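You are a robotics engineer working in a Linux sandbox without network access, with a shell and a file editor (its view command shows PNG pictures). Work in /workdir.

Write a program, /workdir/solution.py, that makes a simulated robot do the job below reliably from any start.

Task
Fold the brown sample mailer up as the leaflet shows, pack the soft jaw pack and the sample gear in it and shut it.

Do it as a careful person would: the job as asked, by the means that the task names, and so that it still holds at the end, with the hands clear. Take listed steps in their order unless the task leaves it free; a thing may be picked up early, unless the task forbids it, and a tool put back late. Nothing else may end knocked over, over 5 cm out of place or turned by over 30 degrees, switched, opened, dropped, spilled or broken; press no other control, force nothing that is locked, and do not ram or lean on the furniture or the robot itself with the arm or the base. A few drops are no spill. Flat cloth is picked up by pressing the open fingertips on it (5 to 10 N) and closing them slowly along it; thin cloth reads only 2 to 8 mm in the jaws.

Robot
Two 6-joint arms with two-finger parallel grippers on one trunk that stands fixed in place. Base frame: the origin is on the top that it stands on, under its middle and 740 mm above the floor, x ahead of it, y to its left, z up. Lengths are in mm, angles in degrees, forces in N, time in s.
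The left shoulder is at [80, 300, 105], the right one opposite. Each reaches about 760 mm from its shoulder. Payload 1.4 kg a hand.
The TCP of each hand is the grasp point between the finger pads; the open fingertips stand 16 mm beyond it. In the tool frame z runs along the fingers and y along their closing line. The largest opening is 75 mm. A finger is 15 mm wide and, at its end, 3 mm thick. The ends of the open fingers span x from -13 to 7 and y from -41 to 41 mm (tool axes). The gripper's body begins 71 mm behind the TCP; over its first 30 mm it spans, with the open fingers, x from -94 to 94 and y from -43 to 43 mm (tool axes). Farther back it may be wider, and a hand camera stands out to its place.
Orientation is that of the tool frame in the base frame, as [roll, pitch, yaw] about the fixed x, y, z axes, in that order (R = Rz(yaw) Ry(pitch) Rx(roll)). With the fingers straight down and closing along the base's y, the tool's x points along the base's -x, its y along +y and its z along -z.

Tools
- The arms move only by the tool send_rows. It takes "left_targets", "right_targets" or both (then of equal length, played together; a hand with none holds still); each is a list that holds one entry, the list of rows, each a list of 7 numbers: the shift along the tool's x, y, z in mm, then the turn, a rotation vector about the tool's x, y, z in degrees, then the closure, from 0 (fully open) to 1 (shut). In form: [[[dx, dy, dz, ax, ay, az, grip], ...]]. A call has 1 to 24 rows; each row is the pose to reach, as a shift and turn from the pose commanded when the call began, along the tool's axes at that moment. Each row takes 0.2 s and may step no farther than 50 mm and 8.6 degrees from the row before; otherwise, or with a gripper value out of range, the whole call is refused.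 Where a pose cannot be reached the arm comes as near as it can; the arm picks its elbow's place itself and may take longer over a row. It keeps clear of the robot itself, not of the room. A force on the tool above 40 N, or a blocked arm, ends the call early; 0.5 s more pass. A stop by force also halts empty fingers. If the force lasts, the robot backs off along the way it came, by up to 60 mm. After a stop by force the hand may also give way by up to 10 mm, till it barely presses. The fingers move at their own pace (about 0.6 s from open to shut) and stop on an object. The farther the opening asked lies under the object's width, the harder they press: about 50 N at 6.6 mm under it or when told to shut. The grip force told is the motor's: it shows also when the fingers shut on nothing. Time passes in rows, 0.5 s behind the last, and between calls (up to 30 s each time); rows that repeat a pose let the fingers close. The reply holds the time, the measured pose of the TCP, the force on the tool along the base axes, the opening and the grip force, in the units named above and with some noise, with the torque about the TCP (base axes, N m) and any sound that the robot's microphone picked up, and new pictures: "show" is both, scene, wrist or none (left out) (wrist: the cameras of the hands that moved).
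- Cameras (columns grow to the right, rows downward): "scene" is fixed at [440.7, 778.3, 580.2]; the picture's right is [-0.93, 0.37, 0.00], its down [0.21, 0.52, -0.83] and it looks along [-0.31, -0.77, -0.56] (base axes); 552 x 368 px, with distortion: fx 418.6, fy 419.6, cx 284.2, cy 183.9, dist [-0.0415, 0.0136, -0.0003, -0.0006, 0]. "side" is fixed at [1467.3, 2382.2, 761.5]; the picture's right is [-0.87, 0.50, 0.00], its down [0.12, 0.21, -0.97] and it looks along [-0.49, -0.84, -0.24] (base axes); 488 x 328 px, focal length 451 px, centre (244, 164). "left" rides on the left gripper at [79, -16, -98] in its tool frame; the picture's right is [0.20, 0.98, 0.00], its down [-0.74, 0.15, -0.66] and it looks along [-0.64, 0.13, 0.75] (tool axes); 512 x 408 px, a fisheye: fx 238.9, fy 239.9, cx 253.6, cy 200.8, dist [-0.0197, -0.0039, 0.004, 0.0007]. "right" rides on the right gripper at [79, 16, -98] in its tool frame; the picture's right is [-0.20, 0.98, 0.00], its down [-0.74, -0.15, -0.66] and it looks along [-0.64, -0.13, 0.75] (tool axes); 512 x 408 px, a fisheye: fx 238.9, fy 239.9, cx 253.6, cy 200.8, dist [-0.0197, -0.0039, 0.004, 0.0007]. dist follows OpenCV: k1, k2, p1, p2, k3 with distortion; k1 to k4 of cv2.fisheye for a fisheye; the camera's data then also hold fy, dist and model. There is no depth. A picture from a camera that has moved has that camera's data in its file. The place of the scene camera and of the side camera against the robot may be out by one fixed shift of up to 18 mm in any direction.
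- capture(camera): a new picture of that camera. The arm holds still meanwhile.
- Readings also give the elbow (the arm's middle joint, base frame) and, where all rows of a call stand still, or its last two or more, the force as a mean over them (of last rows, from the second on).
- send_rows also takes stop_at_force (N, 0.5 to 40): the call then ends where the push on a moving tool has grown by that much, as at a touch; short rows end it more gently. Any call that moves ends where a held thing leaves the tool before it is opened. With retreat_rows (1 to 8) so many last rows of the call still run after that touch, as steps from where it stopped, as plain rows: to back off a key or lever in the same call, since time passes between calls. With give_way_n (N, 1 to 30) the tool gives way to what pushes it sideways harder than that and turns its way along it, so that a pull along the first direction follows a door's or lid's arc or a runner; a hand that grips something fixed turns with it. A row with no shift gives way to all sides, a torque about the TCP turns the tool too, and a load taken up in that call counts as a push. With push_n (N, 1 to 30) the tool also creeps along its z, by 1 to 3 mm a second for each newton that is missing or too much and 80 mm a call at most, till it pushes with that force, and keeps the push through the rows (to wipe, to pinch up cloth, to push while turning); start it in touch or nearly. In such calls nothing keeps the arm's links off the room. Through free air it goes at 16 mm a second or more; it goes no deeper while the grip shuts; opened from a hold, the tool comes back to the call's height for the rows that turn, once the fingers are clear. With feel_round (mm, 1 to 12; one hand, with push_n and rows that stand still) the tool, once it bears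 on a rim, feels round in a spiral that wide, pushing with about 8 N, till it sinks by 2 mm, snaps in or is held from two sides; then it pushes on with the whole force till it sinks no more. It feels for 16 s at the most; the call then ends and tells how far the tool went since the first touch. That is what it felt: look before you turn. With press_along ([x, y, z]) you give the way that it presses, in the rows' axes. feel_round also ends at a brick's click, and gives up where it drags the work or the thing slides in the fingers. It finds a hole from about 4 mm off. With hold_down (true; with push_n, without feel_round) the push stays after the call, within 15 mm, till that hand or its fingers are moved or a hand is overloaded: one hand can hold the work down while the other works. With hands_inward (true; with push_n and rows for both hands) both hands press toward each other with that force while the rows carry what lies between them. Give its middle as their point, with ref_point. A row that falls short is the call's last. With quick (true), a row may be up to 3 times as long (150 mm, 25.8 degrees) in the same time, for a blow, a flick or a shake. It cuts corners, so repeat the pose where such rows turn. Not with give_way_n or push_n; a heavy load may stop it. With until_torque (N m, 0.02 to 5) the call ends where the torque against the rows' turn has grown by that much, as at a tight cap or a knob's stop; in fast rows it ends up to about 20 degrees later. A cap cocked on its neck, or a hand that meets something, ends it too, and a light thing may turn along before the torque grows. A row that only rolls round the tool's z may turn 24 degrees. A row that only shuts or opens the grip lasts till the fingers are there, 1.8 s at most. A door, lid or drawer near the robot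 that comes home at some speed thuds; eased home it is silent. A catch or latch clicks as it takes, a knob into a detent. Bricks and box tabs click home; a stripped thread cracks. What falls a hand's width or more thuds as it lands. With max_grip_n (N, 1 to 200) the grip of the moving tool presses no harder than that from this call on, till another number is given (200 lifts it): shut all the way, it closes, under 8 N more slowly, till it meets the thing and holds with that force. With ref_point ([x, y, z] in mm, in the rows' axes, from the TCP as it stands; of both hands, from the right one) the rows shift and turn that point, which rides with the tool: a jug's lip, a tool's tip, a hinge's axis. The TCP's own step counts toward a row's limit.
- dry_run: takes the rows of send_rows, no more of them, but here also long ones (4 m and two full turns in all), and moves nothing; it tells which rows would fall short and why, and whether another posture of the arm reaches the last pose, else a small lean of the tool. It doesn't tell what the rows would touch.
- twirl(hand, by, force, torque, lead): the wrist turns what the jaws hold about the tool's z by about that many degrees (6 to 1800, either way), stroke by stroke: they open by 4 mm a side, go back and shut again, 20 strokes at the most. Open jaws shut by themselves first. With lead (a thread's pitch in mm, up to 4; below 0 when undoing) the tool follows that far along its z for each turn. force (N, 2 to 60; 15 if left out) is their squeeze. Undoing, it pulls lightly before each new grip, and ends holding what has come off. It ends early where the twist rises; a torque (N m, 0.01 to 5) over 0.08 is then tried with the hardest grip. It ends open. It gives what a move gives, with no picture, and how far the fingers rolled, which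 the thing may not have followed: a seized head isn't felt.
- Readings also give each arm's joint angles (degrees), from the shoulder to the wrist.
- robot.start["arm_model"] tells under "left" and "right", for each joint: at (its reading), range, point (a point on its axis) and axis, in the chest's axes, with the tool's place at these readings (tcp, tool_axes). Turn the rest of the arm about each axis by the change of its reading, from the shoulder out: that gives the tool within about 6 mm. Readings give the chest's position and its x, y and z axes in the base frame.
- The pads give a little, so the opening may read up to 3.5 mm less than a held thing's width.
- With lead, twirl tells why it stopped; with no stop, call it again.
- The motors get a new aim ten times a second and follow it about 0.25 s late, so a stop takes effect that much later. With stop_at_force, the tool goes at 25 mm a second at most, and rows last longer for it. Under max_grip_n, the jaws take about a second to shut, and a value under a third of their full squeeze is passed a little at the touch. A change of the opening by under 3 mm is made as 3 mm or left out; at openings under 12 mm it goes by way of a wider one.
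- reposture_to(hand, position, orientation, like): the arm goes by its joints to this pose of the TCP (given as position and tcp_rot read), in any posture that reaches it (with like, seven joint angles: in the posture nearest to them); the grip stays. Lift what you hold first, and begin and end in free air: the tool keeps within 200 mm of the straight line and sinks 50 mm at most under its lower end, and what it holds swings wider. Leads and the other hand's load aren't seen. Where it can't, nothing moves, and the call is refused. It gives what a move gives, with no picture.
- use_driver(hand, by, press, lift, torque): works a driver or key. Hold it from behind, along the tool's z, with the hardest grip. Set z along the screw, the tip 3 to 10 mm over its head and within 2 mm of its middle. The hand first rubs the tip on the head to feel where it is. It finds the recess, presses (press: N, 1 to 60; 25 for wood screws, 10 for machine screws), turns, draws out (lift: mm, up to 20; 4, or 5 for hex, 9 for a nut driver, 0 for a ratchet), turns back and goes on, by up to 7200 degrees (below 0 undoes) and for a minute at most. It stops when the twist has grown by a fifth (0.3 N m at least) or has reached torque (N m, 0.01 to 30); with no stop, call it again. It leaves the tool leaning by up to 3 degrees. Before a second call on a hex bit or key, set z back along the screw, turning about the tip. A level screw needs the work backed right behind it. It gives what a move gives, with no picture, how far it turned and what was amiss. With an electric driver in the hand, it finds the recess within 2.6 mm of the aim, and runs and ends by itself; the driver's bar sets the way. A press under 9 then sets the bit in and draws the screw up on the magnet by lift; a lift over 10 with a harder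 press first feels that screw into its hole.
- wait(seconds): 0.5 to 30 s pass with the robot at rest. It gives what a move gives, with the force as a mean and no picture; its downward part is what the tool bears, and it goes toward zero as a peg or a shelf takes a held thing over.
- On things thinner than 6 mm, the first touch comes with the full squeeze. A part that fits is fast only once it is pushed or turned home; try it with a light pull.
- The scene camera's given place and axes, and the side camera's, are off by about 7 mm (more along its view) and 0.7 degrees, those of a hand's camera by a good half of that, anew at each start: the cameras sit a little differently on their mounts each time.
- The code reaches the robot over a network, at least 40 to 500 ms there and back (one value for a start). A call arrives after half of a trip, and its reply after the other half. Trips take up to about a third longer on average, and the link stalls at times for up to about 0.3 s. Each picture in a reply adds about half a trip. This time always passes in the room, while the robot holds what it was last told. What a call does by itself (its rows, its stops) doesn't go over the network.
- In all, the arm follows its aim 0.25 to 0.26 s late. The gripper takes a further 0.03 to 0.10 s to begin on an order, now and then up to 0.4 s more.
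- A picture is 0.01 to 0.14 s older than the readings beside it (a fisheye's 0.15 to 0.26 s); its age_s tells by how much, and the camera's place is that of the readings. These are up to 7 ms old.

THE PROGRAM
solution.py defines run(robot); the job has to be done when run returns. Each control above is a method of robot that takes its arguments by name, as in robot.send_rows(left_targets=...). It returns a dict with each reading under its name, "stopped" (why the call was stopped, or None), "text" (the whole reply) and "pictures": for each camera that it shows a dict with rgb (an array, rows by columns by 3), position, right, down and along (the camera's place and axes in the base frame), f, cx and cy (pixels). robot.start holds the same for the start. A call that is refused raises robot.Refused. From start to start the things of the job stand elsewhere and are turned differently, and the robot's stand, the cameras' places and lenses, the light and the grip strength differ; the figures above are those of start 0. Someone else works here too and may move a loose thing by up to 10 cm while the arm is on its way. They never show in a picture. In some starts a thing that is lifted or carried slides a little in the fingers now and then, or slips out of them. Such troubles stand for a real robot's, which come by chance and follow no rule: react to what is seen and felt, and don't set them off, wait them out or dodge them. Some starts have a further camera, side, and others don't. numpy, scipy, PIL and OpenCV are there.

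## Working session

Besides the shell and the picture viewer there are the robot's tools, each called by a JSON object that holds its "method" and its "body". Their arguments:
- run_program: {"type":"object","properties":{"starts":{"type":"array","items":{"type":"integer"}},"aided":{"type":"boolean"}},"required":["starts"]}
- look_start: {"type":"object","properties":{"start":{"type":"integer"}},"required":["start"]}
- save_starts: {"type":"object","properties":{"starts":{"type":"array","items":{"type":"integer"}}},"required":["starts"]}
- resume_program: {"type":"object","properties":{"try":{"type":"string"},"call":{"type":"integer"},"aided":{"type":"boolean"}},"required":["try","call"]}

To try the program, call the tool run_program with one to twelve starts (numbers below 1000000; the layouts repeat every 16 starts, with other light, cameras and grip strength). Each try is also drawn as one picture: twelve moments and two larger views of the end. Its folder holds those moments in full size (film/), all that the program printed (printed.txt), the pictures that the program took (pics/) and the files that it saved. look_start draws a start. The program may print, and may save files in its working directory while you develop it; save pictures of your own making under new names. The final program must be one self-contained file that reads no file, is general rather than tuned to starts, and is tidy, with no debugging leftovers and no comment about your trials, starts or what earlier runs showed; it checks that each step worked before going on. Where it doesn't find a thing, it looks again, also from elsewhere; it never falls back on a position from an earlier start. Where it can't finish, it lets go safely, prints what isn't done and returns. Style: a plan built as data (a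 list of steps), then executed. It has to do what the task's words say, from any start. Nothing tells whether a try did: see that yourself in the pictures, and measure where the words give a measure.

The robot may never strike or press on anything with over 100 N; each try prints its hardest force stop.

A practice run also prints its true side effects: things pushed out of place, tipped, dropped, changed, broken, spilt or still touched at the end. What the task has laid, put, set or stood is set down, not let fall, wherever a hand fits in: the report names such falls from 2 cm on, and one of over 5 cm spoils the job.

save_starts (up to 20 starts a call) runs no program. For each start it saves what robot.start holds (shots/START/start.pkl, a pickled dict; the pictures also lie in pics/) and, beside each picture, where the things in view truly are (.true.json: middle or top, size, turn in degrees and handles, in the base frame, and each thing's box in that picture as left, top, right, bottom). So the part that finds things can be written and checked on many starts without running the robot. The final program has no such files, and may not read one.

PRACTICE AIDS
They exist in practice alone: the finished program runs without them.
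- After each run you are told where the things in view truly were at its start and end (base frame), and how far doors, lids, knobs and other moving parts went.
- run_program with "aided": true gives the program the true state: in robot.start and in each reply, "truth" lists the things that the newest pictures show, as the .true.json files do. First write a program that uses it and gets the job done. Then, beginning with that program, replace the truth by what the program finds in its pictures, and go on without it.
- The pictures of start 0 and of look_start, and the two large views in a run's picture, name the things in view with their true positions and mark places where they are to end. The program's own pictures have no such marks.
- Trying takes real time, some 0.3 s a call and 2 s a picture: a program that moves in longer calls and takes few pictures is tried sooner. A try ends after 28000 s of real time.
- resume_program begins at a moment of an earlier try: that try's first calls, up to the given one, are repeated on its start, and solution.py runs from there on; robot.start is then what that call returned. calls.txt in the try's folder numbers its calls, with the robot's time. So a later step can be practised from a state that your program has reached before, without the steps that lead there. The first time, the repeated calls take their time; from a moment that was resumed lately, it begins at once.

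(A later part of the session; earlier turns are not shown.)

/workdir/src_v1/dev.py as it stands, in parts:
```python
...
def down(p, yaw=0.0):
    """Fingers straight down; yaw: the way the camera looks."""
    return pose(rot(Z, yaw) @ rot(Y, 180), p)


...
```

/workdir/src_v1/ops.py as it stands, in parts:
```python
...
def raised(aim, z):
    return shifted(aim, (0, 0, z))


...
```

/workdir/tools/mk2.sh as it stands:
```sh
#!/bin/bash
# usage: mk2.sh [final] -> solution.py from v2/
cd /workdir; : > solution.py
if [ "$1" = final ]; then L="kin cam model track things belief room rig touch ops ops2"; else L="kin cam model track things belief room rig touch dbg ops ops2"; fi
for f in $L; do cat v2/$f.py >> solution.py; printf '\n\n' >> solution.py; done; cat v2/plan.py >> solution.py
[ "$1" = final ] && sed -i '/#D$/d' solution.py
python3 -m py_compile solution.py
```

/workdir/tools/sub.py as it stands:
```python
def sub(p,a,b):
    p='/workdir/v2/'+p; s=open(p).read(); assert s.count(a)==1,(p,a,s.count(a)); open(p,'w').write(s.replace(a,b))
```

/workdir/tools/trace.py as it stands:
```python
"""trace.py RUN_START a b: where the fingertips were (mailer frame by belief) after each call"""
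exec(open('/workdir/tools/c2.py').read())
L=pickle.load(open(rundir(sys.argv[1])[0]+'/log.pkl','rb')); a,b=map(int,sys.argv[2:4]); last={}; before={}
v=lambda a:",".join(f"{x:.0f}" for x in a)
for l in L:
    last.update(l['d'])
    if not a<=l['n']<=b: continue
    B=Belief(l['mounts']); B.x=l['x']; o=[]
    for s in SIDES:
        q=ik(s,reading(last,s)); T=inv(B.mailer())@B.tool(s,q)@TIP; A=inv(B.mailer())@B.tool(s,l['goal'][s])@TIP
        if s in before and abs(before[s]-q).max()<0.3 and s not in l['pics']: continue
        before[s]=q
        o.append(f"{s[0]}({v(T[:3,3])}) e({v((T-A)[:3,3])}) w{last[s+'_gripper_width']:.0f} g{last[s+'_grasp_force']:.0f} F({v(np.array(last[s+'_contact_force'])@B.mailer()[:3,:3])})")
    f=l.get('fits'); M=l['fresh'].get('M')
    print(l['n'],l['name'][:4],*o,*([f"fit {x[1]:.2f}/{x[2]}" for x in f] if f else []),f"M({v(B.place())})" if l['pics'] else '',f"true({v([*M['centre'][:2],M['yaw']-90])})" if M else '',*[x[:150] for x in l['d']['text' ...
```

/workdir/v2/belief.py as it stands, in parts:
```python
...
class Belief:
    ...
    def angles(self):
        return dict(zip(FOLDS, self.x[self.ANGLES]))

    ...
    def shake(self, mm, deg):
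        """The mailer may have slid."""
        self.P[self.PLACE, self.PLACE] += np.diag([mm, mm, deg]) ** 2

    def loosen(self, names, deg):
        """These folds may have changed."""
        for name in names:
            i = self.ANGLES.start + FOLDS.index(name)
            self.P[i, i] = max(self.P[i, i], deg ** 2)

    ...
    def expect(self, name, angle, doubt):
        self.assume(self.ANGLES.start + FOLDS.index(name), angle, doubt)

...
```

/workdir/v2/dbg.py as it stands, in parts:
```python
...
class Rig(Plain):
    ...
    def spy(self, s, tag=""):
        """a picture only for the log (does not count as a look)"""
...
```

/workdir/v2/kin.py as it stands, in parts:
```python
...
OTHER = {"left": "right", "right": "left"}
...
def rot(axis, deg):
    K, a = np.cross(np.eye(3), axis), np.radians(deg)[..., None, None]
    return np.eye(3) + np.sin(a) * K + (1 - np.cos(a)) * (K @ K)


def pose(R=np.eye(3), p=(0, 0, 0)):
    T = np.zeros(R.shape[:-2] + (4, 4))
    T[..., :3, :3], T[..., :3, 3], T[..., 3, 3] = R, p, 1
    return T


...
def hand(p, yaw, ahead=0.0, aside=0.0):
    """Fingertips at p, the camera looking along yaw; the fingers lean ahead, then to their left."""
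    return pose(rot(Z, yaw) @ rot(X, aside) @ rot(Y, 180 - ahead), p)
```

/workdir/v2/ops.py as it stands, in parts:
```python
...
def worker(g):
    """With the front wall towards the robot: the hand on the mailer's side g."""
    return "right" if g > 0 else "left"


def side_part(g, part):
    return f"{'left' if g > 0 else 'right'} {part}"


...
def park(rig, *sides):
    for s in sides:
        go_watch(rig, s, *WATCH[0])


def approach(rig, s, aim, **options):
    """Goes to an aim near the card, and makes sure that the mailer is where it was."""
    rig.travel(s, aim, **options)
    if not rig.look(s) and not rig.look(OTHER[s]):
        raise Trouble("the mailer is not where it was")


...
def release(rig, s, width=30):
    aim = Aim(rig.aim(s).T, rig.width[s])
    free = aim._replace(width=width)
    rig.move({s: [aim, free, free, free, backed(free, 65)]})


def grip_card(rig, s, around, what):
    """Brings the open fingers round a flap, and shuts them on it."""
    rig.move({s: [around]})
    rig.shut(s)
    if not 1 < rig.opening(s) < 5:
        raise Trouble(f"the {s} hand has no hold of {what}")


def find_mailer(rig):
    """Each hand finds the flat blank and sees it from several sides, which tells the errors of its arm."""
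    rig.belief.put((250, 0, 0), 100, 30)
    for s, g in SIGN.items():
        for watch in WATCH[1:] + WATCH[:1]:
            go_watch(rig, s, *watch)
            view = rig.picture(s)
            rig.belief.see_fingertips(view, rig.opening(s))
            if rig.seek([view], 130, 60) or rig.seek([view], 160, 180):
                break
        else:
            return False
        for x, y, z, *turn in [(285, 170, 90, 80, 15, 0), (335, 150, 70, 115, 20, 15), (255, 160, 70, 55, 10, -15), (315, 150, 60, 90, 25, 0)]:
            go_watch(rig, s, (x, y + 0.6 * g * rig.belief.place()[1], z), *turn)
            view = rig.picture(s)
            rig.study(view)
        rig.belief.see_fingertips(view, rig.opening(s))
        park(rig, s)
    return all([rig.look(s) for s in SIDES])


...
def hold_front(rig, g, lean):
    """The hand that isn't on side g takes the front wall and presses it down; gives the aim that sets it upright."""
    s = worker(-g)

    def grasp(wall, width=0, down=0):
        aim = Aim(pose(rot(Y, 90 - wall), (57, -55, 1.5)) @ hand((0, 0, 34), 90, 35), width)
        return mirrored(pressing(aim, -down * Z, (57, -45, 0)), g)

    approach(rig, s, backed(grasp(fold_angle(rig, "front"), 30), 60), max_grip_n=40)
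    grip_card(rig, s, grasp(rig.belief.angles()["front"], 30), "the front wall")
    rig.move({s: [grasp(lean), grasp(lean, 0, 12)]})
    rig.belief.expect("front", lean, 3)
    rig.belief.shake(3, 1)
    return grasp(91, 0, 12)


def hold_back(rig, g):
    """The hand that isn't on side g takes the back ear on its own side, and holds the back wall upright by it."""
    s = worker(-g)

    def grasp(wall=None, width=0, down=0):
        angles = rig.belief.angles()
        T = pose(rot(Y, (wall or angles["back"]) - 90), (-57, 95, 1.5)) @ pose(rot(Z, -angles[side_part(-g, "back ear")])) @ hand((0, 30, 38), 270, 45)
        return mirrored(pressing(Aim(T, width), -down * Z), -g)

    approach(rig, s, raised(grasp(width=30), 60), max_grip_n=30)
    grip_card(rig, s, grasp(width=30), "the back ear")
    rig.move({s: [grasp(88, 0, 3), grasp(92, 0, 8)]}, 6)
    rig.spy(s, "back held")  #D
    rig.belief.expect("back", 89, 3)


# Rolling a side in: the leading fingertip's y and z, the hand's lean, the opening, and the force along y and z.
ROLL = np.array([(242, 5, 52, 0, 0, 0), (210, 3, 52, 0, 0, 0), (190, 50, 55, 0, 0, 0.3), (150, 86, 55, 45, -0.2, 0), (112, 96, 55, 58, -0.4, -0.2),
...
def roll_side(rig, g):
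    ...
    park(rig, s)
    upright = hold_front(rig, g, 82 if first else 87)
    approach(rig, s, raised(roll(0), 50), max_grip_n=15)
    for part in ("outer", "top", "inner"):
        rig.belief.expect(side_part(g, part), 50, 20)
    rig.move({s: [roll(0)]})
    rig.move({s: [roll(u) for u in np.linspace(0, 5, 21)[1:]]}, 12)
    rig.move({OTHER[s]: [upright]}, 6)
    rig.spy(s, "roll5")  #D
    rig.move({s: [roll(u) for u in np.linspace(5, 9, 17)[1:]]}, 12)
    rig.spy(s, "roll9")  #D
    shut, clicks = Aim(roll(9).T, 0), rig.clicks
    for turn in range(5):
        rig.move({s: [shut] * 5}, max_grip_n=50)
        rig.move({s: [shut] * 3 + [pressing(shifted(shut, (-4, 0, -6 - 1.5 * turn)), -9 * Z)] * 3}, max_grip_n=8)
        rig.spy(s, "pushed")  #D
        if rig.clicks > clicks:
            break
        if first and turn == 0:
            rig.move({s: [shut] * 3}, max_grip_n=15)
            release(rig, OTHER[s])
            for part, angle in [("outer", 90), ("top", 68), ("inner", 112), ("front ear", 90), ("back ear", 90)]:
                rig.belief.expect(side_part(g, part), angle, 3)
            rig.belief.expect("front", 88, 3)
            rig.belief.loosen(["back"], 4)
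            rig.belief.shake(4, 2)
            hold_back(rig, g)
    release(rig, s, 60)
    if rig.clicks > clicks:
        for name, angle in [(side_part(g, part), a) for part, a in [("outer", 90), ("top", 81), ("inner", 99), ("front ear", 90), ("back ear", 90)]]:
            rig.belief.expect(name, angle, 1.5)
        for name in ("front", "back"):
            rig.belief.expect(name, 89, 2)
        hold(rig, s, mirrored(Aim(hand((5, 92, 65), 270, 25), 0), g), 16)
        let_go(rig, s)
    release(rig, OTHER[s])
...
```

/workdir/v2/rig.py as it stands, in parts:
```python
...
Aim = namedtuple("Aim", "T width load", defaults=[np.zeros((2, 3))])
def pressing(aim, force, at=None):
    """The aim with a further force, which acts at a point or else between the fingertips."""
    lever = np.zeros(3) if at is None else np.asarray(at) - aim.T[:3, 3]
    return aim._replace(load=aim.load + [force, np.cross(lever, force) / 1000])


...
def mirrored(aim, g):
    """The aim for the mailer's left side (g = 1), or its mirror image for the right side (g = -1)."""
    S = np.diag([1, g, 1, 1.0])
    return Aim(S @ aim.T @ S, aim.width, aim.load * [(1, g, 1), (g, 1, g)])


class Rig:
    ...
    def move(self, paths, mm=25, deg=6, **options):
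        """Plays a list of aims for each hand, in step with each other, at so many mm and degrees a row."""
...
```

```bash
cd /workdir && python3 - <<'E'
exec(open('tools/sub.py').read())
src=open('v2/ops.py').read()
a=src.index('def hold_back(rig, g):'); b=src.index('# Rolling a side in:')
src=src[:a]+'''def hold_ears(rig, g):
    """The hand that isn't on side g clamps both ears on its own side, so that no wall can lean out; gives the aim that draws them upright."""
    s = worker(-g)

    def grasp(x, z, width=0, down=0):
        return mirrored(pressing(Aim(hand((x, 96.5, z), 180, 25), width), -down * Z, (x, 84, 0)), -g)

    park(rig, s)
    hold_front(rig, -g, 86)
    approach(rig, s, raised(grasp(-26, 30, 30), 55), max_grip_n=18)
    grip_card(rig, s, grasp(-26, 30, 30), "the back ear")
    rig.move({s: [grasp(-22, 24, 0, 3), grasp(-19, 21, 0, 8), grasp(-19, 21, 0, 8)]}, 4)
    rig.spy(s, "righted")  #D
    rig.move({s: [grasp(-19, 21, 20)] * 3}, 8)
    grip_card(rig, s, grasp(-2, 14, 20), "the ears")
    rig.move({s: [grasp(-2, 14, 0, 6)]})
    rig.belief.expect("back", 86, 2)
    release(rig, OTHER[s])
    rig.spy(s, "clamped")  #D
    return grasp(-2, 9, 0, 18)


'''+src[b:]
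open('v2/ops.py','w').write(src)
sub('ops.py','''    park(rig, s)
    upright = hold_front(rig, g, 82 if first else 87)
''','''    park(rig, s)
    upright = hold_ears(rig, g) if first else hold_front(rig, g, 87)
''')
sub('ops.py','''        if first and turn == 0:
            rig.move({s: [shut] * 3}, max_grip_n=15)
            release(rig, OTHER[s])
            for part, angle in [("outer", 90), ("top", 68), ("inner", 112), ("front ear", 90), ("back ear", 90)]:
                rig.belief.expect(side_part(g, part), angle, 3)
            rig.belief.expect("front", 88, 3)
            rig.belief.loosen(["back"], 4)
            rig.belief.shake(4, 2)
            hold_back(rig, g)
''','')
sub('ops.py','''    rig.spy(s, "roll5")  #D
''','''    rig.spy(s, "roll5")  #D
    rig.spy(OTHER[s], "roll5")  #D
''')
E
cat tools/mocksum.sh tools/mockall.sh; mv resume.txt resume.off; time tools/mocksum.sh; mv resume.off resume.txt
```

```text
#!/bin/bash
cd /workdir; tools/mk2.sh; LOUD=1 tools/mockall.sh; grep -E "^(Cou|Not|Trace|[A-Za-z]*Error)" /tmp/c.txt | cut -c1-150 | uniq | head -30; grep -c "folded, packed" /tmp/c.txt
grep -E "^   [a-z_<>]+:" /tmp/c.txt | sort | awk '{k=$1; if(!(k in c))e[k]=$0; c[k]++} END{for(k in c)print c[k],e[k]}' | sort -k2
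#!/bin/bash
cd /workdir; export OMP_NUM_THREADS=1
python3 tools/mock2.py 0 1 2 3 4 5 6 7 > /tmp/a.txt 2>&1 &
python3 tools/mock2.py 8 9 10 11 12 13 14 15 > /tmp/b.txt 2>&1; wait; cat /tmp/a.txt /tmp/b.txt > /tmp/c.txt
16
32    approach>travel:800 {'lq4': 6}
16    bring>carry:1163 {'lq6': 7}
16    bring>carry:1167 {'lq6': 6}
23    carry_out>roll_side:1396 {'lbody': (-1, 10)}
16    carry_out>roll_side:1397 {'lbody': (1, 10)}
18    go_watch>travel:800 {'lq4': 4}
16    lift_tuck>pinch_up:1202 {'lq4': 6}
real	1m37.376s
user	3m1.546s
sys	0m10.281s
```

{"method": "resume_program", "body": {"try": "062_start1", "call": 226, "aided": true}}

```text
start 1: the program ran to its end; ended at 645 s after 54 calls; force stops 0; side effects: none; picture: runs/064_start1/film.png
truly, at the start (base frame, mm): brown sample mailer middle [240.0, 112.0, 2.0], turned 54.0 degrees; soft jaw pack middle [177.0, 381.0, 10.0], turned 63.0 degrees; brown sample mailer inside top [237.0, 115.0, 3.0], turned 54.0 degrees; sample gear middle [137.0, -140.0, 9.0], turned 31.0 degrees; chuck piston middle [220.0, 675.0, 19.0], turned 90.0 degrees; knurled work stop middle [210.0, 585.0, 7.0], turned 90.0 degrees; chuck cover middle [85.0, 620.0, 12.0], turned 110.0 degrees; thumb nut middle [315.0, -388.0, 7.0], turned 90.0 degrees; thumb nut middle [250.0, -388.0, 7.0], turned 90.0 degrees; saddle clamp middle [255.0, -468.0, 8.0], turned 97.0 degrees; ribbed hand grip middle [165.0, -379.0, 24.0], turned 90.0 degrees; knob holder middle [165.0, -378.0, 4.0], turned 90.0 degrees; saddle clamp middle [255.0, -543.0, 8.0], turned 85.0 degrees; half shell middle [165.0, -468.0, 8.0], turned 84.0 degrees; brown sample mailer left front ear middle [240.0, -35.0, 2.0], turned to -0.0 degrees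 (shut 90.0, open 0.0); brown sample mailer right lid wing middle [163.0, 302.0, 2.0], turned to 0.0 degrees (shut 90.0, open 0.0)
truly, at the end (base frame, mm): brown sample mailer middle [304.0, -13.0, 2.0], turned -86.0 degrees; soft jaw pack middle [286.0, 392.0, 10.0], turned -1.0 degrees; brown sample mailer inside top [308.0, -12.0, 3.0], turned -86.0 degrees; sample gear middle [283.0, -351.0, 9.0], turned 32.0 degrees; brown sample mailer left front ear middle [245.0, 82.0, 40.0], turned to 82.2 degrees (shut 90.0, open 0.0); brown sample mailer left inner wall middle [296.0, 97.0, 69.0], turned to 69.8 degrees (shut 90.0, open 0.0); brown sample mailer left wall top middle [295.0, 124.0, 53.0], turned to 34.0 degrees (shut 90.0, open 0.0); brown sample mailer left outer wall middle [296.0, 105.0, 25.0], turned to 51.1 degrees (shut 90.0, open 0.0); brown sample mailer front wall middle [230.0, -17.0, 26.0], turned to 55.4 degrees (shut 90.0, open 0.0); brown sample mailer left back ear middle [334.0, 89.0, 34.0], turned to 79.6 degrees (shut 90.0, open 0.0); thumb nut middle [315.0, -388.0, 7.0], turned 90.0 degrees; brown sample mailer right inner wall middle [316.0, -208.0, 7.0], turned to 12.1 degrees (shut 90.0, open 0.0); thumb nut middle [250.0, -388.0, 7.0], turned 90.0 degrees; brown sample mailer left lid wing middle [390.0, 103.0, 110.0], turned to -1.1 degrees (shut 90.0, open 0.0); brown sample mailer back wall middle [365.0, -8.0, 32.0], turned to 80.5 degrees (shut 90.0, open 0.0); brown sample mailer right wall top middle [314.0, -175.0, 2.0], turned to -0.9 degrees (shut 90.0, open 0.0)
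truly, parts that move: brown sample mailer left front ear turns from 90 (shut) to 0 (open) degrees: -0 at the start, -0 to 131.9 on the way, 82.2 at the end; brown sample mailer right lid wing turns from 90 (shut) to 0 (open) degrees: 0 at the start, 0 to 0.3 on the way, 0.3 at the end; brown sample mailer right front ear turns from 90 (shut) to 0 (open) degrees: 81.2 at the start, 81.2 to 90 on the way, 81.2 at the end; brown sample mailer right back ear turns from 90 (shut) to 0 (open) degrees: 78.9 at the start, 78.9 to 89.9 on the way, 79 at the end; brown sample mailer left wall top turns from 90 (shut) to 0 (open) degrees: -1 at the start, -1 to 60.4 on the way, 34 at the end; brown sample mailer left outer wall turns from 90 (shut) to 0 (open) degrees: 0.1 at the start, 0.1 to 90.5 on the way, 51.1 at the end; brown sample mailer left back ear turns from 90 (shut) to 0 (open) degrees: 79.6 at the start, 79.6 to 90.1 on the way, 79.6 at the end; brown sample mailer right outer wall turns from 90 (shut) to 0 (open) degrees: 0.1 at the start, 0.1 to 1.5 on the way, 0.7 at the end
  failed 273 front=91[86] back=92[86] lbe=85[79] ro=90[50?] rt=60[50?] ri=119[50?] rbe=90[79] 
   239 righted r(-18,98,18) e(1,1,-3) w2.6 front=86 back=90 lbe=90 
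   245 clamped r(-0,98,14) e(2,1,-0) w2.6 back=85 lfe=88 lbe=88 
   251 roll5 l(28,-104,71) e(1,-1,0) w58.2 front=90 ro=89 rt=6 ri=20 rfe=90 rbe=90 
   252 roll5 r(3,104,4) e(5,7,-5) w2.9  
   254 roll9 l(17,-88,29) e(-1,7,3) w12.3 back=92 rt=53 ri=123 
   257 pushed l(16,-92,16) e(2,3,-4) w9.4 rt=60 ri=120 
   260 pushed l(18,-93,16) e(4,2,-3) w9.1  
   263 pushed l(19,-94,15) e(5,1,-2) w9.2  
   266 pushed l(19,-95,13) e(5,0,-2) w9.2 lbe=85 
   269 pushed l(19,-96,11) e(5,-1,-3) w9.2 lfe=85
Could not roll in the first side yet: the left hand has no hold of the front wall.
  279 front=70[86] back=85 ro=52[50?] rt=34[50?] ri=70[50?] rfe=82[78] rbe=83 276l:0.47/246
Not done: roll in the first side; roll in the second side; pack the soft jaw pack; pack the sample gear; fold in the first wing; fold in the second wing; bend the tuck flap; shut the lid.
real 239s cpu 5s
```

```bash
cd /workdir && sed -n 1392,1398p solution.py; cat tools/mock2.py; cat v2/room.py
```

```text
    upright = hold_ears(rig, g) if first else hold_front(rig, g, 87)
    approach(rig, s, raised(roll(0), 50), max_grip_n=15)
    for part in ("outer", "top", "inner"):
        rig.belief.expect(side_part(g, part), 50, 20)
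    rig.move({s: [roll(0)]})
    rig.move({s: [roll(u) for u in np.linspace(0, 5, 21)[1:]]}, 12)
    rig.move({OTHER[s]: [upright]}, 6)
"""Kinematic mock for v2: no vision; beliefs are taken as true. usage: mock2.py start..."""
import sys,os,pickle,json,time,numpy as np
from scipy.spatial.transform import Rotation as Rot
def load(n):
    G={'__name__':'sol'}; exec(open('/workdir/solution.py').read(),G); pose=G['pose']
    class Mock:
        class Refused(Exception): pass
        def __init__(s,n):
            s.start=pickle.load(open(f'/workdir/shots/{n}/start.pkl','rb'))
            T={t['name']:t for c in ('scene','left','right','side') if os.path.exists(f'/workdir/shots/{n}/pics/000_{c}.true.json') for t in json.load(open(f'/workdir/shots/{n}/pics/000_{c}.true.json'))['things']}
            s.truth=T
            s.T={h:pose(Rot.from_euler('xyz',s.start[h+'_tcp_rot'],degrees=True).as_matrix(),s.start[h+'_position']) for h in G['SIDES']}; s.g={h:0 for h in s.T}; s.t=0; s.n=0
        def rep(s):
            s.n+=1; d=dict(s.start); d['time']=round(s.t,1); d['text']='heard: click'*0; d['stopped']=None; d['pictures']={}
            for h in s.T:
                d[h+'_position']=list(s.T[h][:3,3]); d[h+'_tcp_rot']=list(Rot.from_matrix(s.T[h][:3,:3]).as_euler('xyz',degrees=True)); d[h+'_gripper_width']=75*(1-s.g[h]); d[h+'_grasp_force']=20
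            return d
        def reposture_to(s,**k): return s.rep()
        def send_rows(s,left_targets=None,right_targets=None,**k):
            for h,r in (('left',left_targets),('right',right_targets)):
                if r: n=len(r[0]); r=r[0][-1]; s.T[h]=G['nudge'](s.T[h],np.array(r)); s.g[h]=r[6]
            s.t+=.5+.2*n; return s.rep()
        def capture(s,camera): d=s.rep(); d['pictures']={camera:s.start['pictures'][camera]}; return d
        def wait(s,seconds): s.t+=seconds; return s.rep()
    m=Mock(n); R=G['Rig']; t=m.truth['brown sample mailer']; place=(*t['centre'][:2],t['yaw']-90); first=[1]
    def study(self,view):
        for k in self.belief.unsure(): self.belief.expect(k,self.belief.angles()[k],1)
        return True
    def seek(self,*a):
        if first: self.belief.put(place,1,1); first.pop()
        return study(self,None)
    R.study,R.seek=study,seek; G['Belief'].see_fingertips=lambda *a:None; R.save=lambda s:None
    route=G['Room'].route; m.slow=[]
    def timed(self,qa,qb,w):
        t0=time.time(); f=sys._getframe(2); where=f'{f.f_back.f_code.co_name}>{f.f_code.co_name}:{f.f_lineno}'
        q,ws=route(self,qa,qb,w); g=self.gaps(q,ws).min(1); dt=time.time()-t0
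        if dt>0.5 or g.min()<9: print(f'   route {where} {self.side} {dt:.1f}s n={len(q)} gap {g[0]:.0f}/{g.min():.0f}/{g[-1]:.0f}')
        return q,ws
    G['Room'].route=timed
    return G,m
if __name__=='__main__':
    os.chdir('/tmp')
    for n in map(int,sys.argv[1:]):
        G,m=load(n); G['TRUE'].update({k:v for k,v in m.truth.items() if 'mailer' not in k}); t0=time.time()
        if os.environ.get('QUIET'): G['print']=lambda *a,**k:None
        if os.path.exists('/workdir/tools/mockhook.py'): exec(open('/workdir/tools/mockhook.py').read())
        G['run'](m); print('mock',n,'done',m.n,'calls',round(m.t),'s; real',round(time.time()-t0))
# ---------------------------------------------------------------- Room to move


class Trouble(Exception):
    """A step has gone wrong; it may be tried again."""


def rod(a, b, radius):
    """Balls (x, y, z, radius) that stand for a rod."""
    count = int(norm(np.subtract(b, a)) / max(1.4 * radius, 9)) + 2
    return np.c_[np.linspace(a, b, count), np.full(count, radius)]


# Sections of a finger: z, how far its sloping edge stands out, half its thickness.
FINGER_SECTIONS = [(15, 5, 1.5), (4, 14, 2.5), (-7, 23, 4), (-20, 35, 6), (-35, 55, 9), (-51, 92, 11)]
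FINGER_CORNERS = np.array([(x, y, z) for z, back, r in FINGER_SECTIONS for x in (-back, 7) for y in (0, 2 * r)])
FINGER_BALLS = np.vstack([rod((r - back, r, z), (7 - r, r, z), r) for z, back, r in FINGER_SECTIONS])
HAND_BALLS = np.vstack([rod((-81, y, -74), (-6, y, -74), 14) for y in (-32, 0, 32)] + [rod((10, 0, -118), (60, 0, -110), 12), rod((84, -16, -108), (84, 16, -108), 17)])
LINK_BALLS = [(4, rod((-44, 0, -105), (-44, 0, -190), 31)), (2, rod((-30, 0, 74), (-80, 0, 74), 36)), (2, rod((0, -12, 0), (0, 12, 0), 36)),
              (1, rod((-60, 0, 40), (-60, 0, 245), 30)), (0, rod((0, 0, 0), (0, 0, 264), 36))]
FIXED_BALLS = np.vstack([rod((0, 0, 25), (0, 0, 50), 47), rod((0, 0, 90), (0, 0, 520), 22)] + [[(60, y, 20, 48), (60, y, 105, 68)] for y in (300, -300)])


def arm_balls(side, q, width):
    """For a stack of joint angles: the balls of fingers, hand, wrist (three parts), forearm and upper arm."""
    frames = links(side, q)
    finger = FINGER_BALLS + np.multiply.outer(width * np.ones(len(q)), (0, 0.5, 0, 0))[:, None]
    parts = [(4, np.concatenate([finger, finger * (1, -1, 1, 1)], 1)), (4, HAND_BALLS)] + LINK_BALLS
    out = []
    for link, balls in parts:
        balls = balls + np.zeros((len(q), 1, 1))
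        balls[..., :3] = balls[..., :3] @ frames[link][:, :3, :3].transpose(0, 2, 1) + frames[link][:, None, :3, 3]
        out.append(balls)
    return out


def ball_gaps(a, b):
    """How far each of the balls a is from the nearest of the balls b."""
    square = (a[..., :3] ** 2).sum(-1)[..., None] + (b[..., :3] ** 2).sum(-1)[..., None, :] - 2 * a[..., :3] @ b[..., :3].swapaxes(-1, -2)
    return (np.sqrt(abs(square)) - b[..., None, :, 3]).min(-1) - a[..., 3]


class Room:
    """What one arm has to keep clear of: the table with the things at its sides, the robot, these balls and the standing card."""

    def __init__(self, side, balls, mailer=np.eye(4), angles=()):
        self.side, self.balls = side, np.vstack([FIXED_BALLS, *balls])
        self.panels = [(inv(mailer @ F), PANELS[name][3]) for name, F in folded(dict(angles)).items() if abs(F - np.eye(4)).max() > 3]

    def gaps(self, q, width):
        """The gap round each ball of the arm, the fingers' first, for a stack of joint angles."""
        *parts, upper = arm_balls(self.side, q, width)
        balls = np.concatenate(parts, 1)
        P = balls[..., :3]
        gap = np.minimum(P[..., 2] - np.where(abs(P[..., 1]) > 350, 40, CARD), np.where(abs(P[..., 1]) < 300, P[..., 0] + 50, 999))
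        for frame, outline in self.panels:
            p = moved(frame, P)
            gap = np.minimum(gap, np.hypot(p[..., 2] - CARD / 2, np.minimum(depth_inside(outline, p[..., :2]), 0)) - CARD / 2)
        gap = np.minimum(gap - balls[..., 3], ball_gaps(balls, self.balls))
        own = ball_gaps(np.concatenate(parts[:2], 1), np.concatenate([parts[-1], upper], 1))
        gap[:, :own.shape[1]] = np.minimum(gap[:, :own.shape[1]], own + 10)
        return gap

    def ease(self, q, width):
        """How far these joint angles keep from the joints' limits, and all but the fingers from what is in the room."""
        limits = np.minimum(q - LO - (0, 50, 20, 0, 15, 0), HI - q - (0, 0, 20, 0, 15, 0)).min()
        return -999 if np.isnan(q).any() else min(limits, self.gaps(q, width)[:, 2 * len(FINGER_BALLS):].min())

    def route(self, qa, qb, widths):
        """Joint angles and openings along a clear way from qa to qb: straight, or bent at three knots by a random search."""
        times, rng = np.array([0, 0.2, 0.5, 0.8, 1]), np.random.default_rng(0)
        straight = qa + np.outer(times, qb - qa)

        def rate(knots):
            lengths = norm(np.diff(knots, axis=0) * (6, 6, 6, 4, 3.5, 2), axis=1) + 1
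            t = np.interp(np.linspace(0, lengths.sum(), int(lengths.sum() / 14) + 3), np.r_[0, lengths.cumsum()], times)
            q, width = np.array([np.interp(t, times, joint) for joint in knots.T]).T, np.interp(t, (0, 1), widths)
            gap = self.gaps(q, width)
            least = gap.min(1)
            wanted = np.minimum(18, np.minimum(least[0] + 0.1 * np.arange(len(t)) ** 2, least[-1] + 0.1 * np.arange(len(t))[::-1] ** 2))
            return (np.maximum(24 - gap, 0) ** 3).sum() / 400 + lengths.sum(), (least - wanted).min(), q, width

        best, centre = rate(straight), straight
        for turn in range(30):
            if best[1] > -1 - turn / 3:
                return best[2:]
            spread = 16 * 0.85 ** (turn % 10)
            tries = centre + np.pad(spread * (rng.normal(size=(16, 1, 6)) + rng.normal(size=(16, 3, 6))) * 0.7, ((0, 0), (1, 1), (0, 0)))
            tries[:, 1:-1] = np.clip(tries[:, 1:-1], LO + 7, HI - 7)
            rated = sorted(((rate(knots), knots) for knots in [centre, *tries]), key=lambda pair: pair[0][0])
            centre = np.average([knots for _, knots in rated[:3]], 0, (4, 2, 1))
            best = max([best, rated[0][0]], key=lambda result: result[1])
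        raise Trouble(f"no clear way for the {self.side} hand")
```

```bash
cd /workdir && python3 tools/trace.py 64_1 236 256 | cut -c1-200; python3 - <<'E'
exec(open('tools/sub.py').read())
sub('ops.py','''so that no wall can lean out; gives the aim that draws them upright."""''','''so that neither the front nor the back wall can lean out."""''')
sub('ops.py','hold_front(rig, -g, 86)','hold_front(rig, -g, 87)')
sub('ops.py','raised(grasp(-26, 30, 30), 55), max_grip_n=18)','raised(grasp(-26, 30, 30), 55), max_grip_n=45)')
sub('ops.py','''    rig.move({s: [grasp(-2, 14, 0, 6)]})''','''    rig.move({s: [grasp(-2, 14, 0, 10)]})''')
sub('ops.py','''    return grasp(-2, 9, 0, 18)
''','')
sub('ops.py','''    upright = hold_ears(rig, g) if first else hold_front(rig, g, 87)
''','''    if first:
        hold_ears(rig, g)
    else:
        hold_front(rig, g, 88)
''')
sub('ops.py','''    rig.move({OTHER[s]: [upright]}, 6)
''','')
sub('ops.py','''    return grasp(91, 0, 12)
''','')
sub('ops.py','''takes the front wall and presses it down; gives the aim that sets it upright."""''','''takes the front wall, sets it at an angle and presses it down."""''')
E
tools/mk2.sh
```

```text
236 send l(59,-58,31) e(1,-4,-4) w2 g35 F(1,1,10) r(-25,97,28) e(1,1,-2) w30 g0 F(-0,1,1)  
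237 send r(-25,96,27) e(1,-1,-3) w3 g17 F(-0,0,-1)  
238 send r(-18,98,18) e(1,1,-3) w3 g16 F(-0,-1,5)  
239 capt r(-18,98,18) e(1,1,-3) w3 g16 F(-0,-1,5) M(287,-1,180) true(286,-1,-180)
240 send  
241 send r(-2,97,14) e(0,0,0) w20 g0 F(-2,-2,0)  
242 send  
243 send r(-0,98,14) e(2,1,-0) w3 g18 F(-2,-1,5)  
244 send l(61,-91,90) e(-1,-0,2) w30 g0 F(1,-1,-1)  
245 capt r(-0,98,14) e(2,1,-0) w3 g17 F(-0,0,6) M(287,-1,180) true(286,-1,-180)
246 send l(15,-242,55) e(-0,0,0) w0 g6 F(-1,-0,-0)  
247 capt l(15,-242,55) e(-0,0,0) w0 g6 F(-1,-0,-0) fit 0.86/440 M(287,-1,180) true(286,-1,-180)
248 send l(16,-241,4) e(1,1,-1) w0 g7 F(1,-0,-0)  
249 send l(28,-104,71) e(1,-1,0) w58 g0 F(-2,-2,0)  
250 send r(3,104,4) e(5,7,-5) w3 g19 F(0,-1,15)  
251 capt l(28,-104,71) e(1,-1,0) w58 g0 F(-1,-2,1) M(287,-3,180) true(283,-4,-178)
252 capt r(3,104,4) e(5,7,-5) w3 g19 F(0,-1,15) M(287,-3,180) true(283,-4,-178)
253 send l(17,-88,29) e(-1,7,3) w12 g2 F(-1,-1,0) r(3,103,4) e(5,7,-5) w3 g18 F(0,-1,13)  
254 capt l(17,-88,29) e(-1,7,3) w12 g2 F(-1,-1,0) M(287,-3,180) true(283,-4,-178)
255 send l(16,-91,29) e(-2,4,3) w8 g45 F(-0,3,-0)  
256 send l(16,-92,16) e(2,3,-4) w9 g5 F(-1,2,6)  
```

{"method": "resume_program", "body": {"try": "062_start1", "call": 226, "aided": true}}

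```text
start 1: the program ran to its end; ended at 643 s after 53 calls; force stops 0; side effects: none; picture: runs/065_start1/film.png
truly, at the start (base frame, mm): brown sample mailer middle [240.0, 112.0, 2.0], turned 54.0 degrees; soft jaw pack middle [177.0, 381.0, 10.0], turned 63.0 degrees; brown sample mailer inside top [237.0, 115.0, 3.0], turned 54.0 degrees; sample gear middle [137.0, -140.0, 9.0], turned 31.0 degrees; chuck piston middle [220.0, 675.0, 19.0], turned 90.0 degrees; knurled work stop middle [210.0, 585.0, 7.0], turned 90.0 degrees; chuck cover middle [85.0, 620.0, 12.0], turned 110.0 degrees; thumb nut middle [315.0, -388.0, 7.0], turned 90.0 degrees; thumb nut middle [250.0, -388.0, 7.0], turned 90.0 degrees; saddle clamp middle [255.0, -468.0, 8.0], turned 97.0 degrees; ribbed hand grip middle [165.0, -379.0, 24.0], turned 90.0 degrees; knob holder middle [165.0, -378.0, 4.0], turned 90.0 degrees; saddle clamp middle [255.0, -543.0, 8.0], turned 85.0 degrees; half shell middle [165.0, -468.0, 8.0], turned 84.0 degrees; brown sample mailer left front ear middle [240.0, -35.0, 2.0], turned to -0.0 degrees (shut 90.0, open 0.0); brown sample mailer right lid wing middle [163.0, 302.0, 2.0], turned to 0.0 degrees (shut 90.0, open 0.0)
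truly, at the end (base frame, mm): brown sample mailer middle [272.0, -35.0, 2.0], turned -104.0 degrees; soft jaw pack middle [286.0, 392.0, 10.0], turned -1.0 degrees; brown sample mailer inside top [276.0, -36.0, 3.0], turned -104.0 degrees; sample gear middle [283.0, -351.0, 9.0], turned 32.0 degrees; brown sample mailer left front ear middle [246.0, 75.0, 39.0], turned to 76.1 degrees (shut 90.0, open 0.0); brown sample mailer left inner wall middle [300.0, 74.0, 68.0], turned to 71.5 degrees (shut 90.0, open 0.0); brown sample mailer left wall top middle [307.0, 99.0, 51.0], turned to 33.0 degrees (shut 90.0, open 0.0); brown sample mailer left outer wall middle [302.0, 79.0, 25.0], turned to 48.6 degrees (shut 90.0, open 0.0); brown sample mailer front wall middle [201.0, -17.0, 26.0], turned to 55.4 degrees (shut 90.0, open 0.0); brown sample mailer left back ear middle [334.0, 51.0, 35.0], turned to 79.5 degrees (shut 90.0, open 0.0); brown sample mailer right lid wing middle [340.0, -166.0, 109.0], turned to 0.3 degrees (shut 90.0, open 0.0); thumb nut middle [315.0, -388.0, 7.0], turned 90.0 degrees; thumb nut middle [250.0, -388.0, 7.0], turned 90.0 degrees; brown sample mailer right inner wall middle [224.0, -225.0, 8.0], turned to 12.1 degrees (shut 90.0, open 0.0); brown sample mailer left lid wing middle [395.0, 46.0, 108.0], turned to -1.1 degrees (shut 90.0, open 0.0); brown sample mailer right wall top middle [232.0, -193.0, 2.0], turned to -0.9 degrees (shut 90.0, open 0.0)
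truly, parts that move: brown sample mailer left front ear turns from 90 (shut) to 0 (open) degrees: -0 at the start, -0 to 131.6 on the way, 76.1 at the end; brown sample mailer right lid wing turns from 90 (shut) to 0 (open) degrees: 0 at the start, 0 to 0.3 on the way, 0.3 at the end; brown sample mailer right front ear turns from 90 (shut) to 0 (open) degrees: 81.2 at the start, 81.2 to 88.5 on the way, 81.2 at the end; brown sample mailer right back ear turns from 90 (shut) to 0 (open) degrees: 78.9 at the start, 78.9 to 90.3 on the way, 79 at the end; brown sample mailer left wall top turns from 90 (shut) to 0 (open) degrees: -1 at the start, -1 to 65.3 on the way, 33 at the end; brown sample mailer left outer wall turns from 90 (shut) to 0 (open) degrees: 0.1 at the start, 0.1 to 90.4 on the way, 48.6 at the end; brown sample mailer left back ear turns from 90 (shut) to 0 (open) degrees: 79.6 at the start, 79.5 to 90.1 on the way, 79.5 at the end; brown sample mailer right outer wall turns from 90 (shut) to 0 (open) degrees: 0.1 at the start, 0.1 to 0.9 on the way, 0.7 at the end
  failed 272 lbe=86[79] ro=90[50?] rt=60[50?] ri=119[50?] rbe=90[79] 
   239 righted r(-23,96,24) e(-4,-0,3) w2.0 front=87 lbe=90 
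   245 clamped r(-0,98,13) e(2,2,-1) w2.2 lfe=88 lbe=88 shifted [0. 0. 1.] 0.67 
   250 roll5 l(29,-104,71) e(2,-1,-1) w60.5 ro=90 rt=8 ri=22 rfe=90 rbe=90 
   251 roll5 r(1,96,13) e(2,2,-1) w2.1  
   253 roll9 l(16,-83,30) e(-2,12,4) w34.5 ro=88 rt=65 ri=85 
   256 pushed l(17,-95,27) e(3,0,7) w8.2 ro=90 rt=59 ri=121 
   259 pushed l(17,-95,27) e(3,0,9) w8.2 back=81 
   262 pushed l(16,-95,20) e(2,0,3) w8.8  
   265 pushed l(18,-96,17) e(4,-1,2) w9.0  
   268 pushed l(19,-98,10) e(5,-3,-4) w9.4 lbe=86
Could not roll in the first side yet: the left hand has no hold of the front wall.
  278 front=70[87] ro=52[50?] rt=34[50?] ri=72[50?] rfe=82[78] rbe=80 275l:0.49/255
Not done: roll in the first side; roll in the second side; pack the soft jaw pack; pack the sample gear; fold in the first wing; fold in the second wing; bend the tuck flap; shut the lid.
real 187s cpu 5s
```

```bash
cd /workdir && python3 - <<'E'
exec(open('tools/sub.py').read())
src=open('v2/ops.py').read()
a=src.index('def hold_ears(rig, g):'); b=src.index('# Rolling a side in:')
src=src[:a]+'''def hold_ears(rig, g):
    """The hand that isn't on side g clamps both ears on its own side, so that neither the front nor the back wall can lean out."""
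    s = worker(-g)

    def grasp(x, z, width=0, down=0, turn=0):
        T = pose(rot(Y, turn), (-57, 0, 0)) @ hand((x + 57, 96.5, z), 180, 25)
        return mirrored(pressing(Aim(T, width), -down * Z, (x, 84, 0)), -g)

    park(rig, s)
    hold_front(rig, -g, 87)
    approach(rig, s, raised(grasp(-26, 30, 30), 55), max_grip_n=16)
    grip_card(rig, s, grasp(-26, 30, 30), "the back ear")
    turn = 92 - rig.belief.angles()["back"]
    rig.move({s: [grasp(-26, 30, 0, 4, turn / 2)] + [grasp(-26, 30, 0, 10, turn)] * 5}, 4)
    rig.spy(s, "righted")  #D
    rig.move({s: [grasp(-26, 30, 0, 2, turn)] + [grasp(-26, 30, 20, 0, turn)] * 3}, max_grip_n=45)
    grip_card(rig, s, grasp(-2, 14, 20), "the ears")
    rig.move({s: [grasp(-2, 14, 0, 10)]})
    rig.belief.expect("back", 86, 2)
    release(rig, OTHER[s])
    rig.spy(s, "clamped")  #D


'''+src[b:]
open('v2/ops.py','w').write(src)
E
tools/mk2.sh
```

```text
(no output)
```

{"method": "resume_program", "body": {"try": "062_start1", "call": 226, "aided": true}}

```text
start 1: the program ran to its end; ended at 997 s after 213 calls; force stops 0; side effects: none; picture: runs/066_start1/film.png
truly, at the start (base frame, mm): brown sample mailer middle [240.0, 112.0, 2.0], turned 54.0 degrees; soft jaw pack middle [177.0, 381.0, 10.0], turned 63.0 degrees; brown sample mailer inside top [237.0, 115.0, 3.0], turned 54.0 degrees; sample gear middle [137.0, -140.0, 9.0], turned 31.0 degrees; chuck piston middle [220.0, 675.0, 19.0], turned 90.0 degrees; knurled work stop middle [210.0, 585.0, 7.0], turned 90.0 degrees; chuck cover middle [85.0, 620.0, 12.0], turned 110.0 degrees; thumb nut middle [315.0, -388.0, 7.0], turned 90.0 degrees; thumb nut middle [250.0, -388.0, 7.0], turned 90.0 degrees; saddle clamp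 middle [255.0, -468.0, 8.0], turned 97.0 degrees; ribbed hand grip middle [165.0, -379.0, 24.0], turned 90.0 degrees; knob holder middle [165.0, -378.0, 4.0], turned 90.0 degrees; saddle clamp middle [255.0, -543.0, 8.0], turned 85.0 degrees; half shell middle [165.0, -468.0, 8.0], turned 84.0 degrees; brown sample mailer left front ear middle [240.0, -35.0, 2.0], turned to -0.0 degrees (shut 90.0, open 0.0); brown sample mailer right lid wing middle [163.0, 302.0, 2.0], turned to 0.0 degrees (shut 90.0, open 0.0)
truly, at the end (base frame, mm): brown sample mailer middle [281.0, -1.0, 2.0], turned -90.0 degrees; soft jaw pack middle [287.0, 31.0, 13.0], turned 0.0 degrees; sample gear middle [287.0, -36.0, 12.0], turned 111.0 degrees; brown sample mailer left wall top middle [281.0, 94.0, 63.0], turned to 81.1 degrees (shut 90.0, open 0.0); brown sample mailer left outer wall middle [281.0, 98.0, 32.0], turned to 89.6 degrees (shut 90.0, open 0.0); brown sample mailer left lid wing middle [282.0, 85.0, 38.0], turned to 92.9 degrees (shut 90.0, open 0.0); brown sample mailer left inner wall middle [281.0, 91.0, 34.0], turned to 98.2 degrees (shut 90.0, open 0.0); brown sample mailer left back ear middle [312.0, 94.0, 30.0], turned to 89.5 degrees (shut 90.0, open 0.0); brown sample mailer left front ear middle [249.0, 94.0, 31.0], turned to 89.5 degrees (shut 90.0, open 0.0); brown sample mailer lid middle [281.0, -1.0, 60.0], turned to 91.2 degrees (shut 90.0, open 0.0); brown sample mailer right wall top middle [281.0, -96.0, 63.0], turned to 83.2 degrees (shut 90.0, open 0.0); brown sample mailer back wall middle [337.0, -1.0, 32.0], turned to 91.1 degrees (shut 90.0, open 0.0); brown sample mailer tuck flap middle [227.0, -1.0, 31.0], turned to 88.3 degrees (shut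 90.0, open 0.0); brown sample mailer front wall middle [224.0, -1.0, 32.0], turned to 89.3 degrees (shut 90.0, open 0.0); brown sample mailer right outer wall middle [281.0, -99.0, 32.0], turned to 89.6 degrees (shut 90.0, open 0.0); brown sample mailer right front ear middle [249.0, -96.0, 31.0], turned to 89.5 degrees (shut 90.0, open 0.0)
truly, parts that move: brown sample mailer left front ear turns from 90 (shut) to 0 (open) degrees: -0 at the start, -0 to 90 on the way, 89.5 at the end; brown sample mailer right lid wing turns from 90 (shut) to 0 (open) degrees: 0 at the start, 0 to 162.2 on the way, 96.5 at the end; brown sample mailer right front ear turns from 90 (shut) to 0 (open) degrees: 81.2 at the start, 78.9 to 90.2 on the way, 89.5 at the end; brown sample mailer right back ear turns from 90 (shut) to 0 (open) degrees: 78.9 at the start, 78.9 to 90 on the way, 89.5 at the end; brown sample mailer left wall top turns from 90 (shut) to 0 (open) degrees: -1 at the start, -1 to 93.9 on the way, 81.1 at the end; brown sample mailer left outer wall turns from 90 (shut) to 0 (open) degrees: 0.1 at the start, 0.1 to 90.4 on the way, 89.6 at the end; brown sample mailer left back ear turns from 90 (shut) to 0 (open) degrees: 79.6 at the start, 79.6 to 90 on the way, 89.5 at the end; brown sample mailer right outer wall turns from 90 (shut) to 0 (open) degrees: 0.1 at the start, 0.1 to 90.4 on the way, 89.6 at the end
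11@266 lfe=81[77] lbe=79 rfe=90 
   239 righted r(-19,97,19) e(1,0,-2) w2.6 front=87 back=89 lbe=89 
   245 clamped r(-0,97,12) e(2,1,-2) w2.1 back=85 lfe=90 
   250 roll5 l(28,-104,71) e(1,-1,-0) w58.4 ro=90 rt=6 ri=21 rfe=90 rbe=90 
   251 roll5 r(-0,97,12) e(2,1,-2) w2.1  
   253 roll9 l(17,-88,29) e(-1,7,3) w20.3 rt=94 ri=68 
   256 pushed l(17,-94,29) e(3,1,9) w8.6 rt=70 ri=110 258!heard: click, click 
   259 pushed l(16,-94,21) e(2,1,3) w9.4 rt=81 ri=99
12@290 lfe=90 
   277 roll5 r(28,104,71) e(1,0,-0) w61.0 lo=90 lt=8 li=22 lfe=90 lbe=90 
   278 roll5 l(60,-60,30) e(2,-5,-6) w2.3  
   280 roll9 r(18,88,29) e(0,-7,3) w21.4 back=88 lt=98 li=64 282!heard: click, click 
   283 pushed r(17,95,20) e(3,-0,0) w9.4 lt=83 li=97
13@322 pack 0.84 [-10.   0.] z50 w44.7 inside 0.84
14@343 gear 0.92 [1. 1.] z51 w51.5 inside 0.90
  failed 363 lid=-16 tuck=9 lw=93[-12] 
   355 wing held r(-60,59,131) e(4,0,-2) w17.2 back=91 lid=-12 tuck=3 lw=159
15@377 lid=-16 tuck=9 lw=97[90] 370r:0.59/285 
   374 wing held r(-64,60,130) e(-1,1,-3) w14.6 lid=-12 tuck=3 lw=162
16@392 lid=-16 tuck=9 rw=93[88] 
   389 wing held l(-61,-59,132) e(3,-0,-1) w17.6 lid=-11 tuck=2 rw=160
17@408 lid=-21 tuck=60 rw=93 holder [ -9.9 -96.   63.2] 
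   404 bent r(-91,9,165) e(1,-3,3) w2.3 front=90 back=88 lid=-27 tuck=105
  failed 429 lid=66[41] tuck=112[88] holder [ -9.8 -95.8  63. ] 
   419 shut5 r(28,4,110) e(3,-1,0) w36.1 lid=53 tuck=107 
   421 shut7 r(33,4,86) e(-1,-1,2) w36.8 lid=66 tuck=112
Could not shut the lid yet: the mailer is not where it was.
  437 back=91 lid=91[41] tuck=88 431l:0.48/293 holder [ -9.2 -95.2  63. ] 436r:0.46/285 437l:0.37/324
Not done: shut the lid.
real 689s cpu 31s
```

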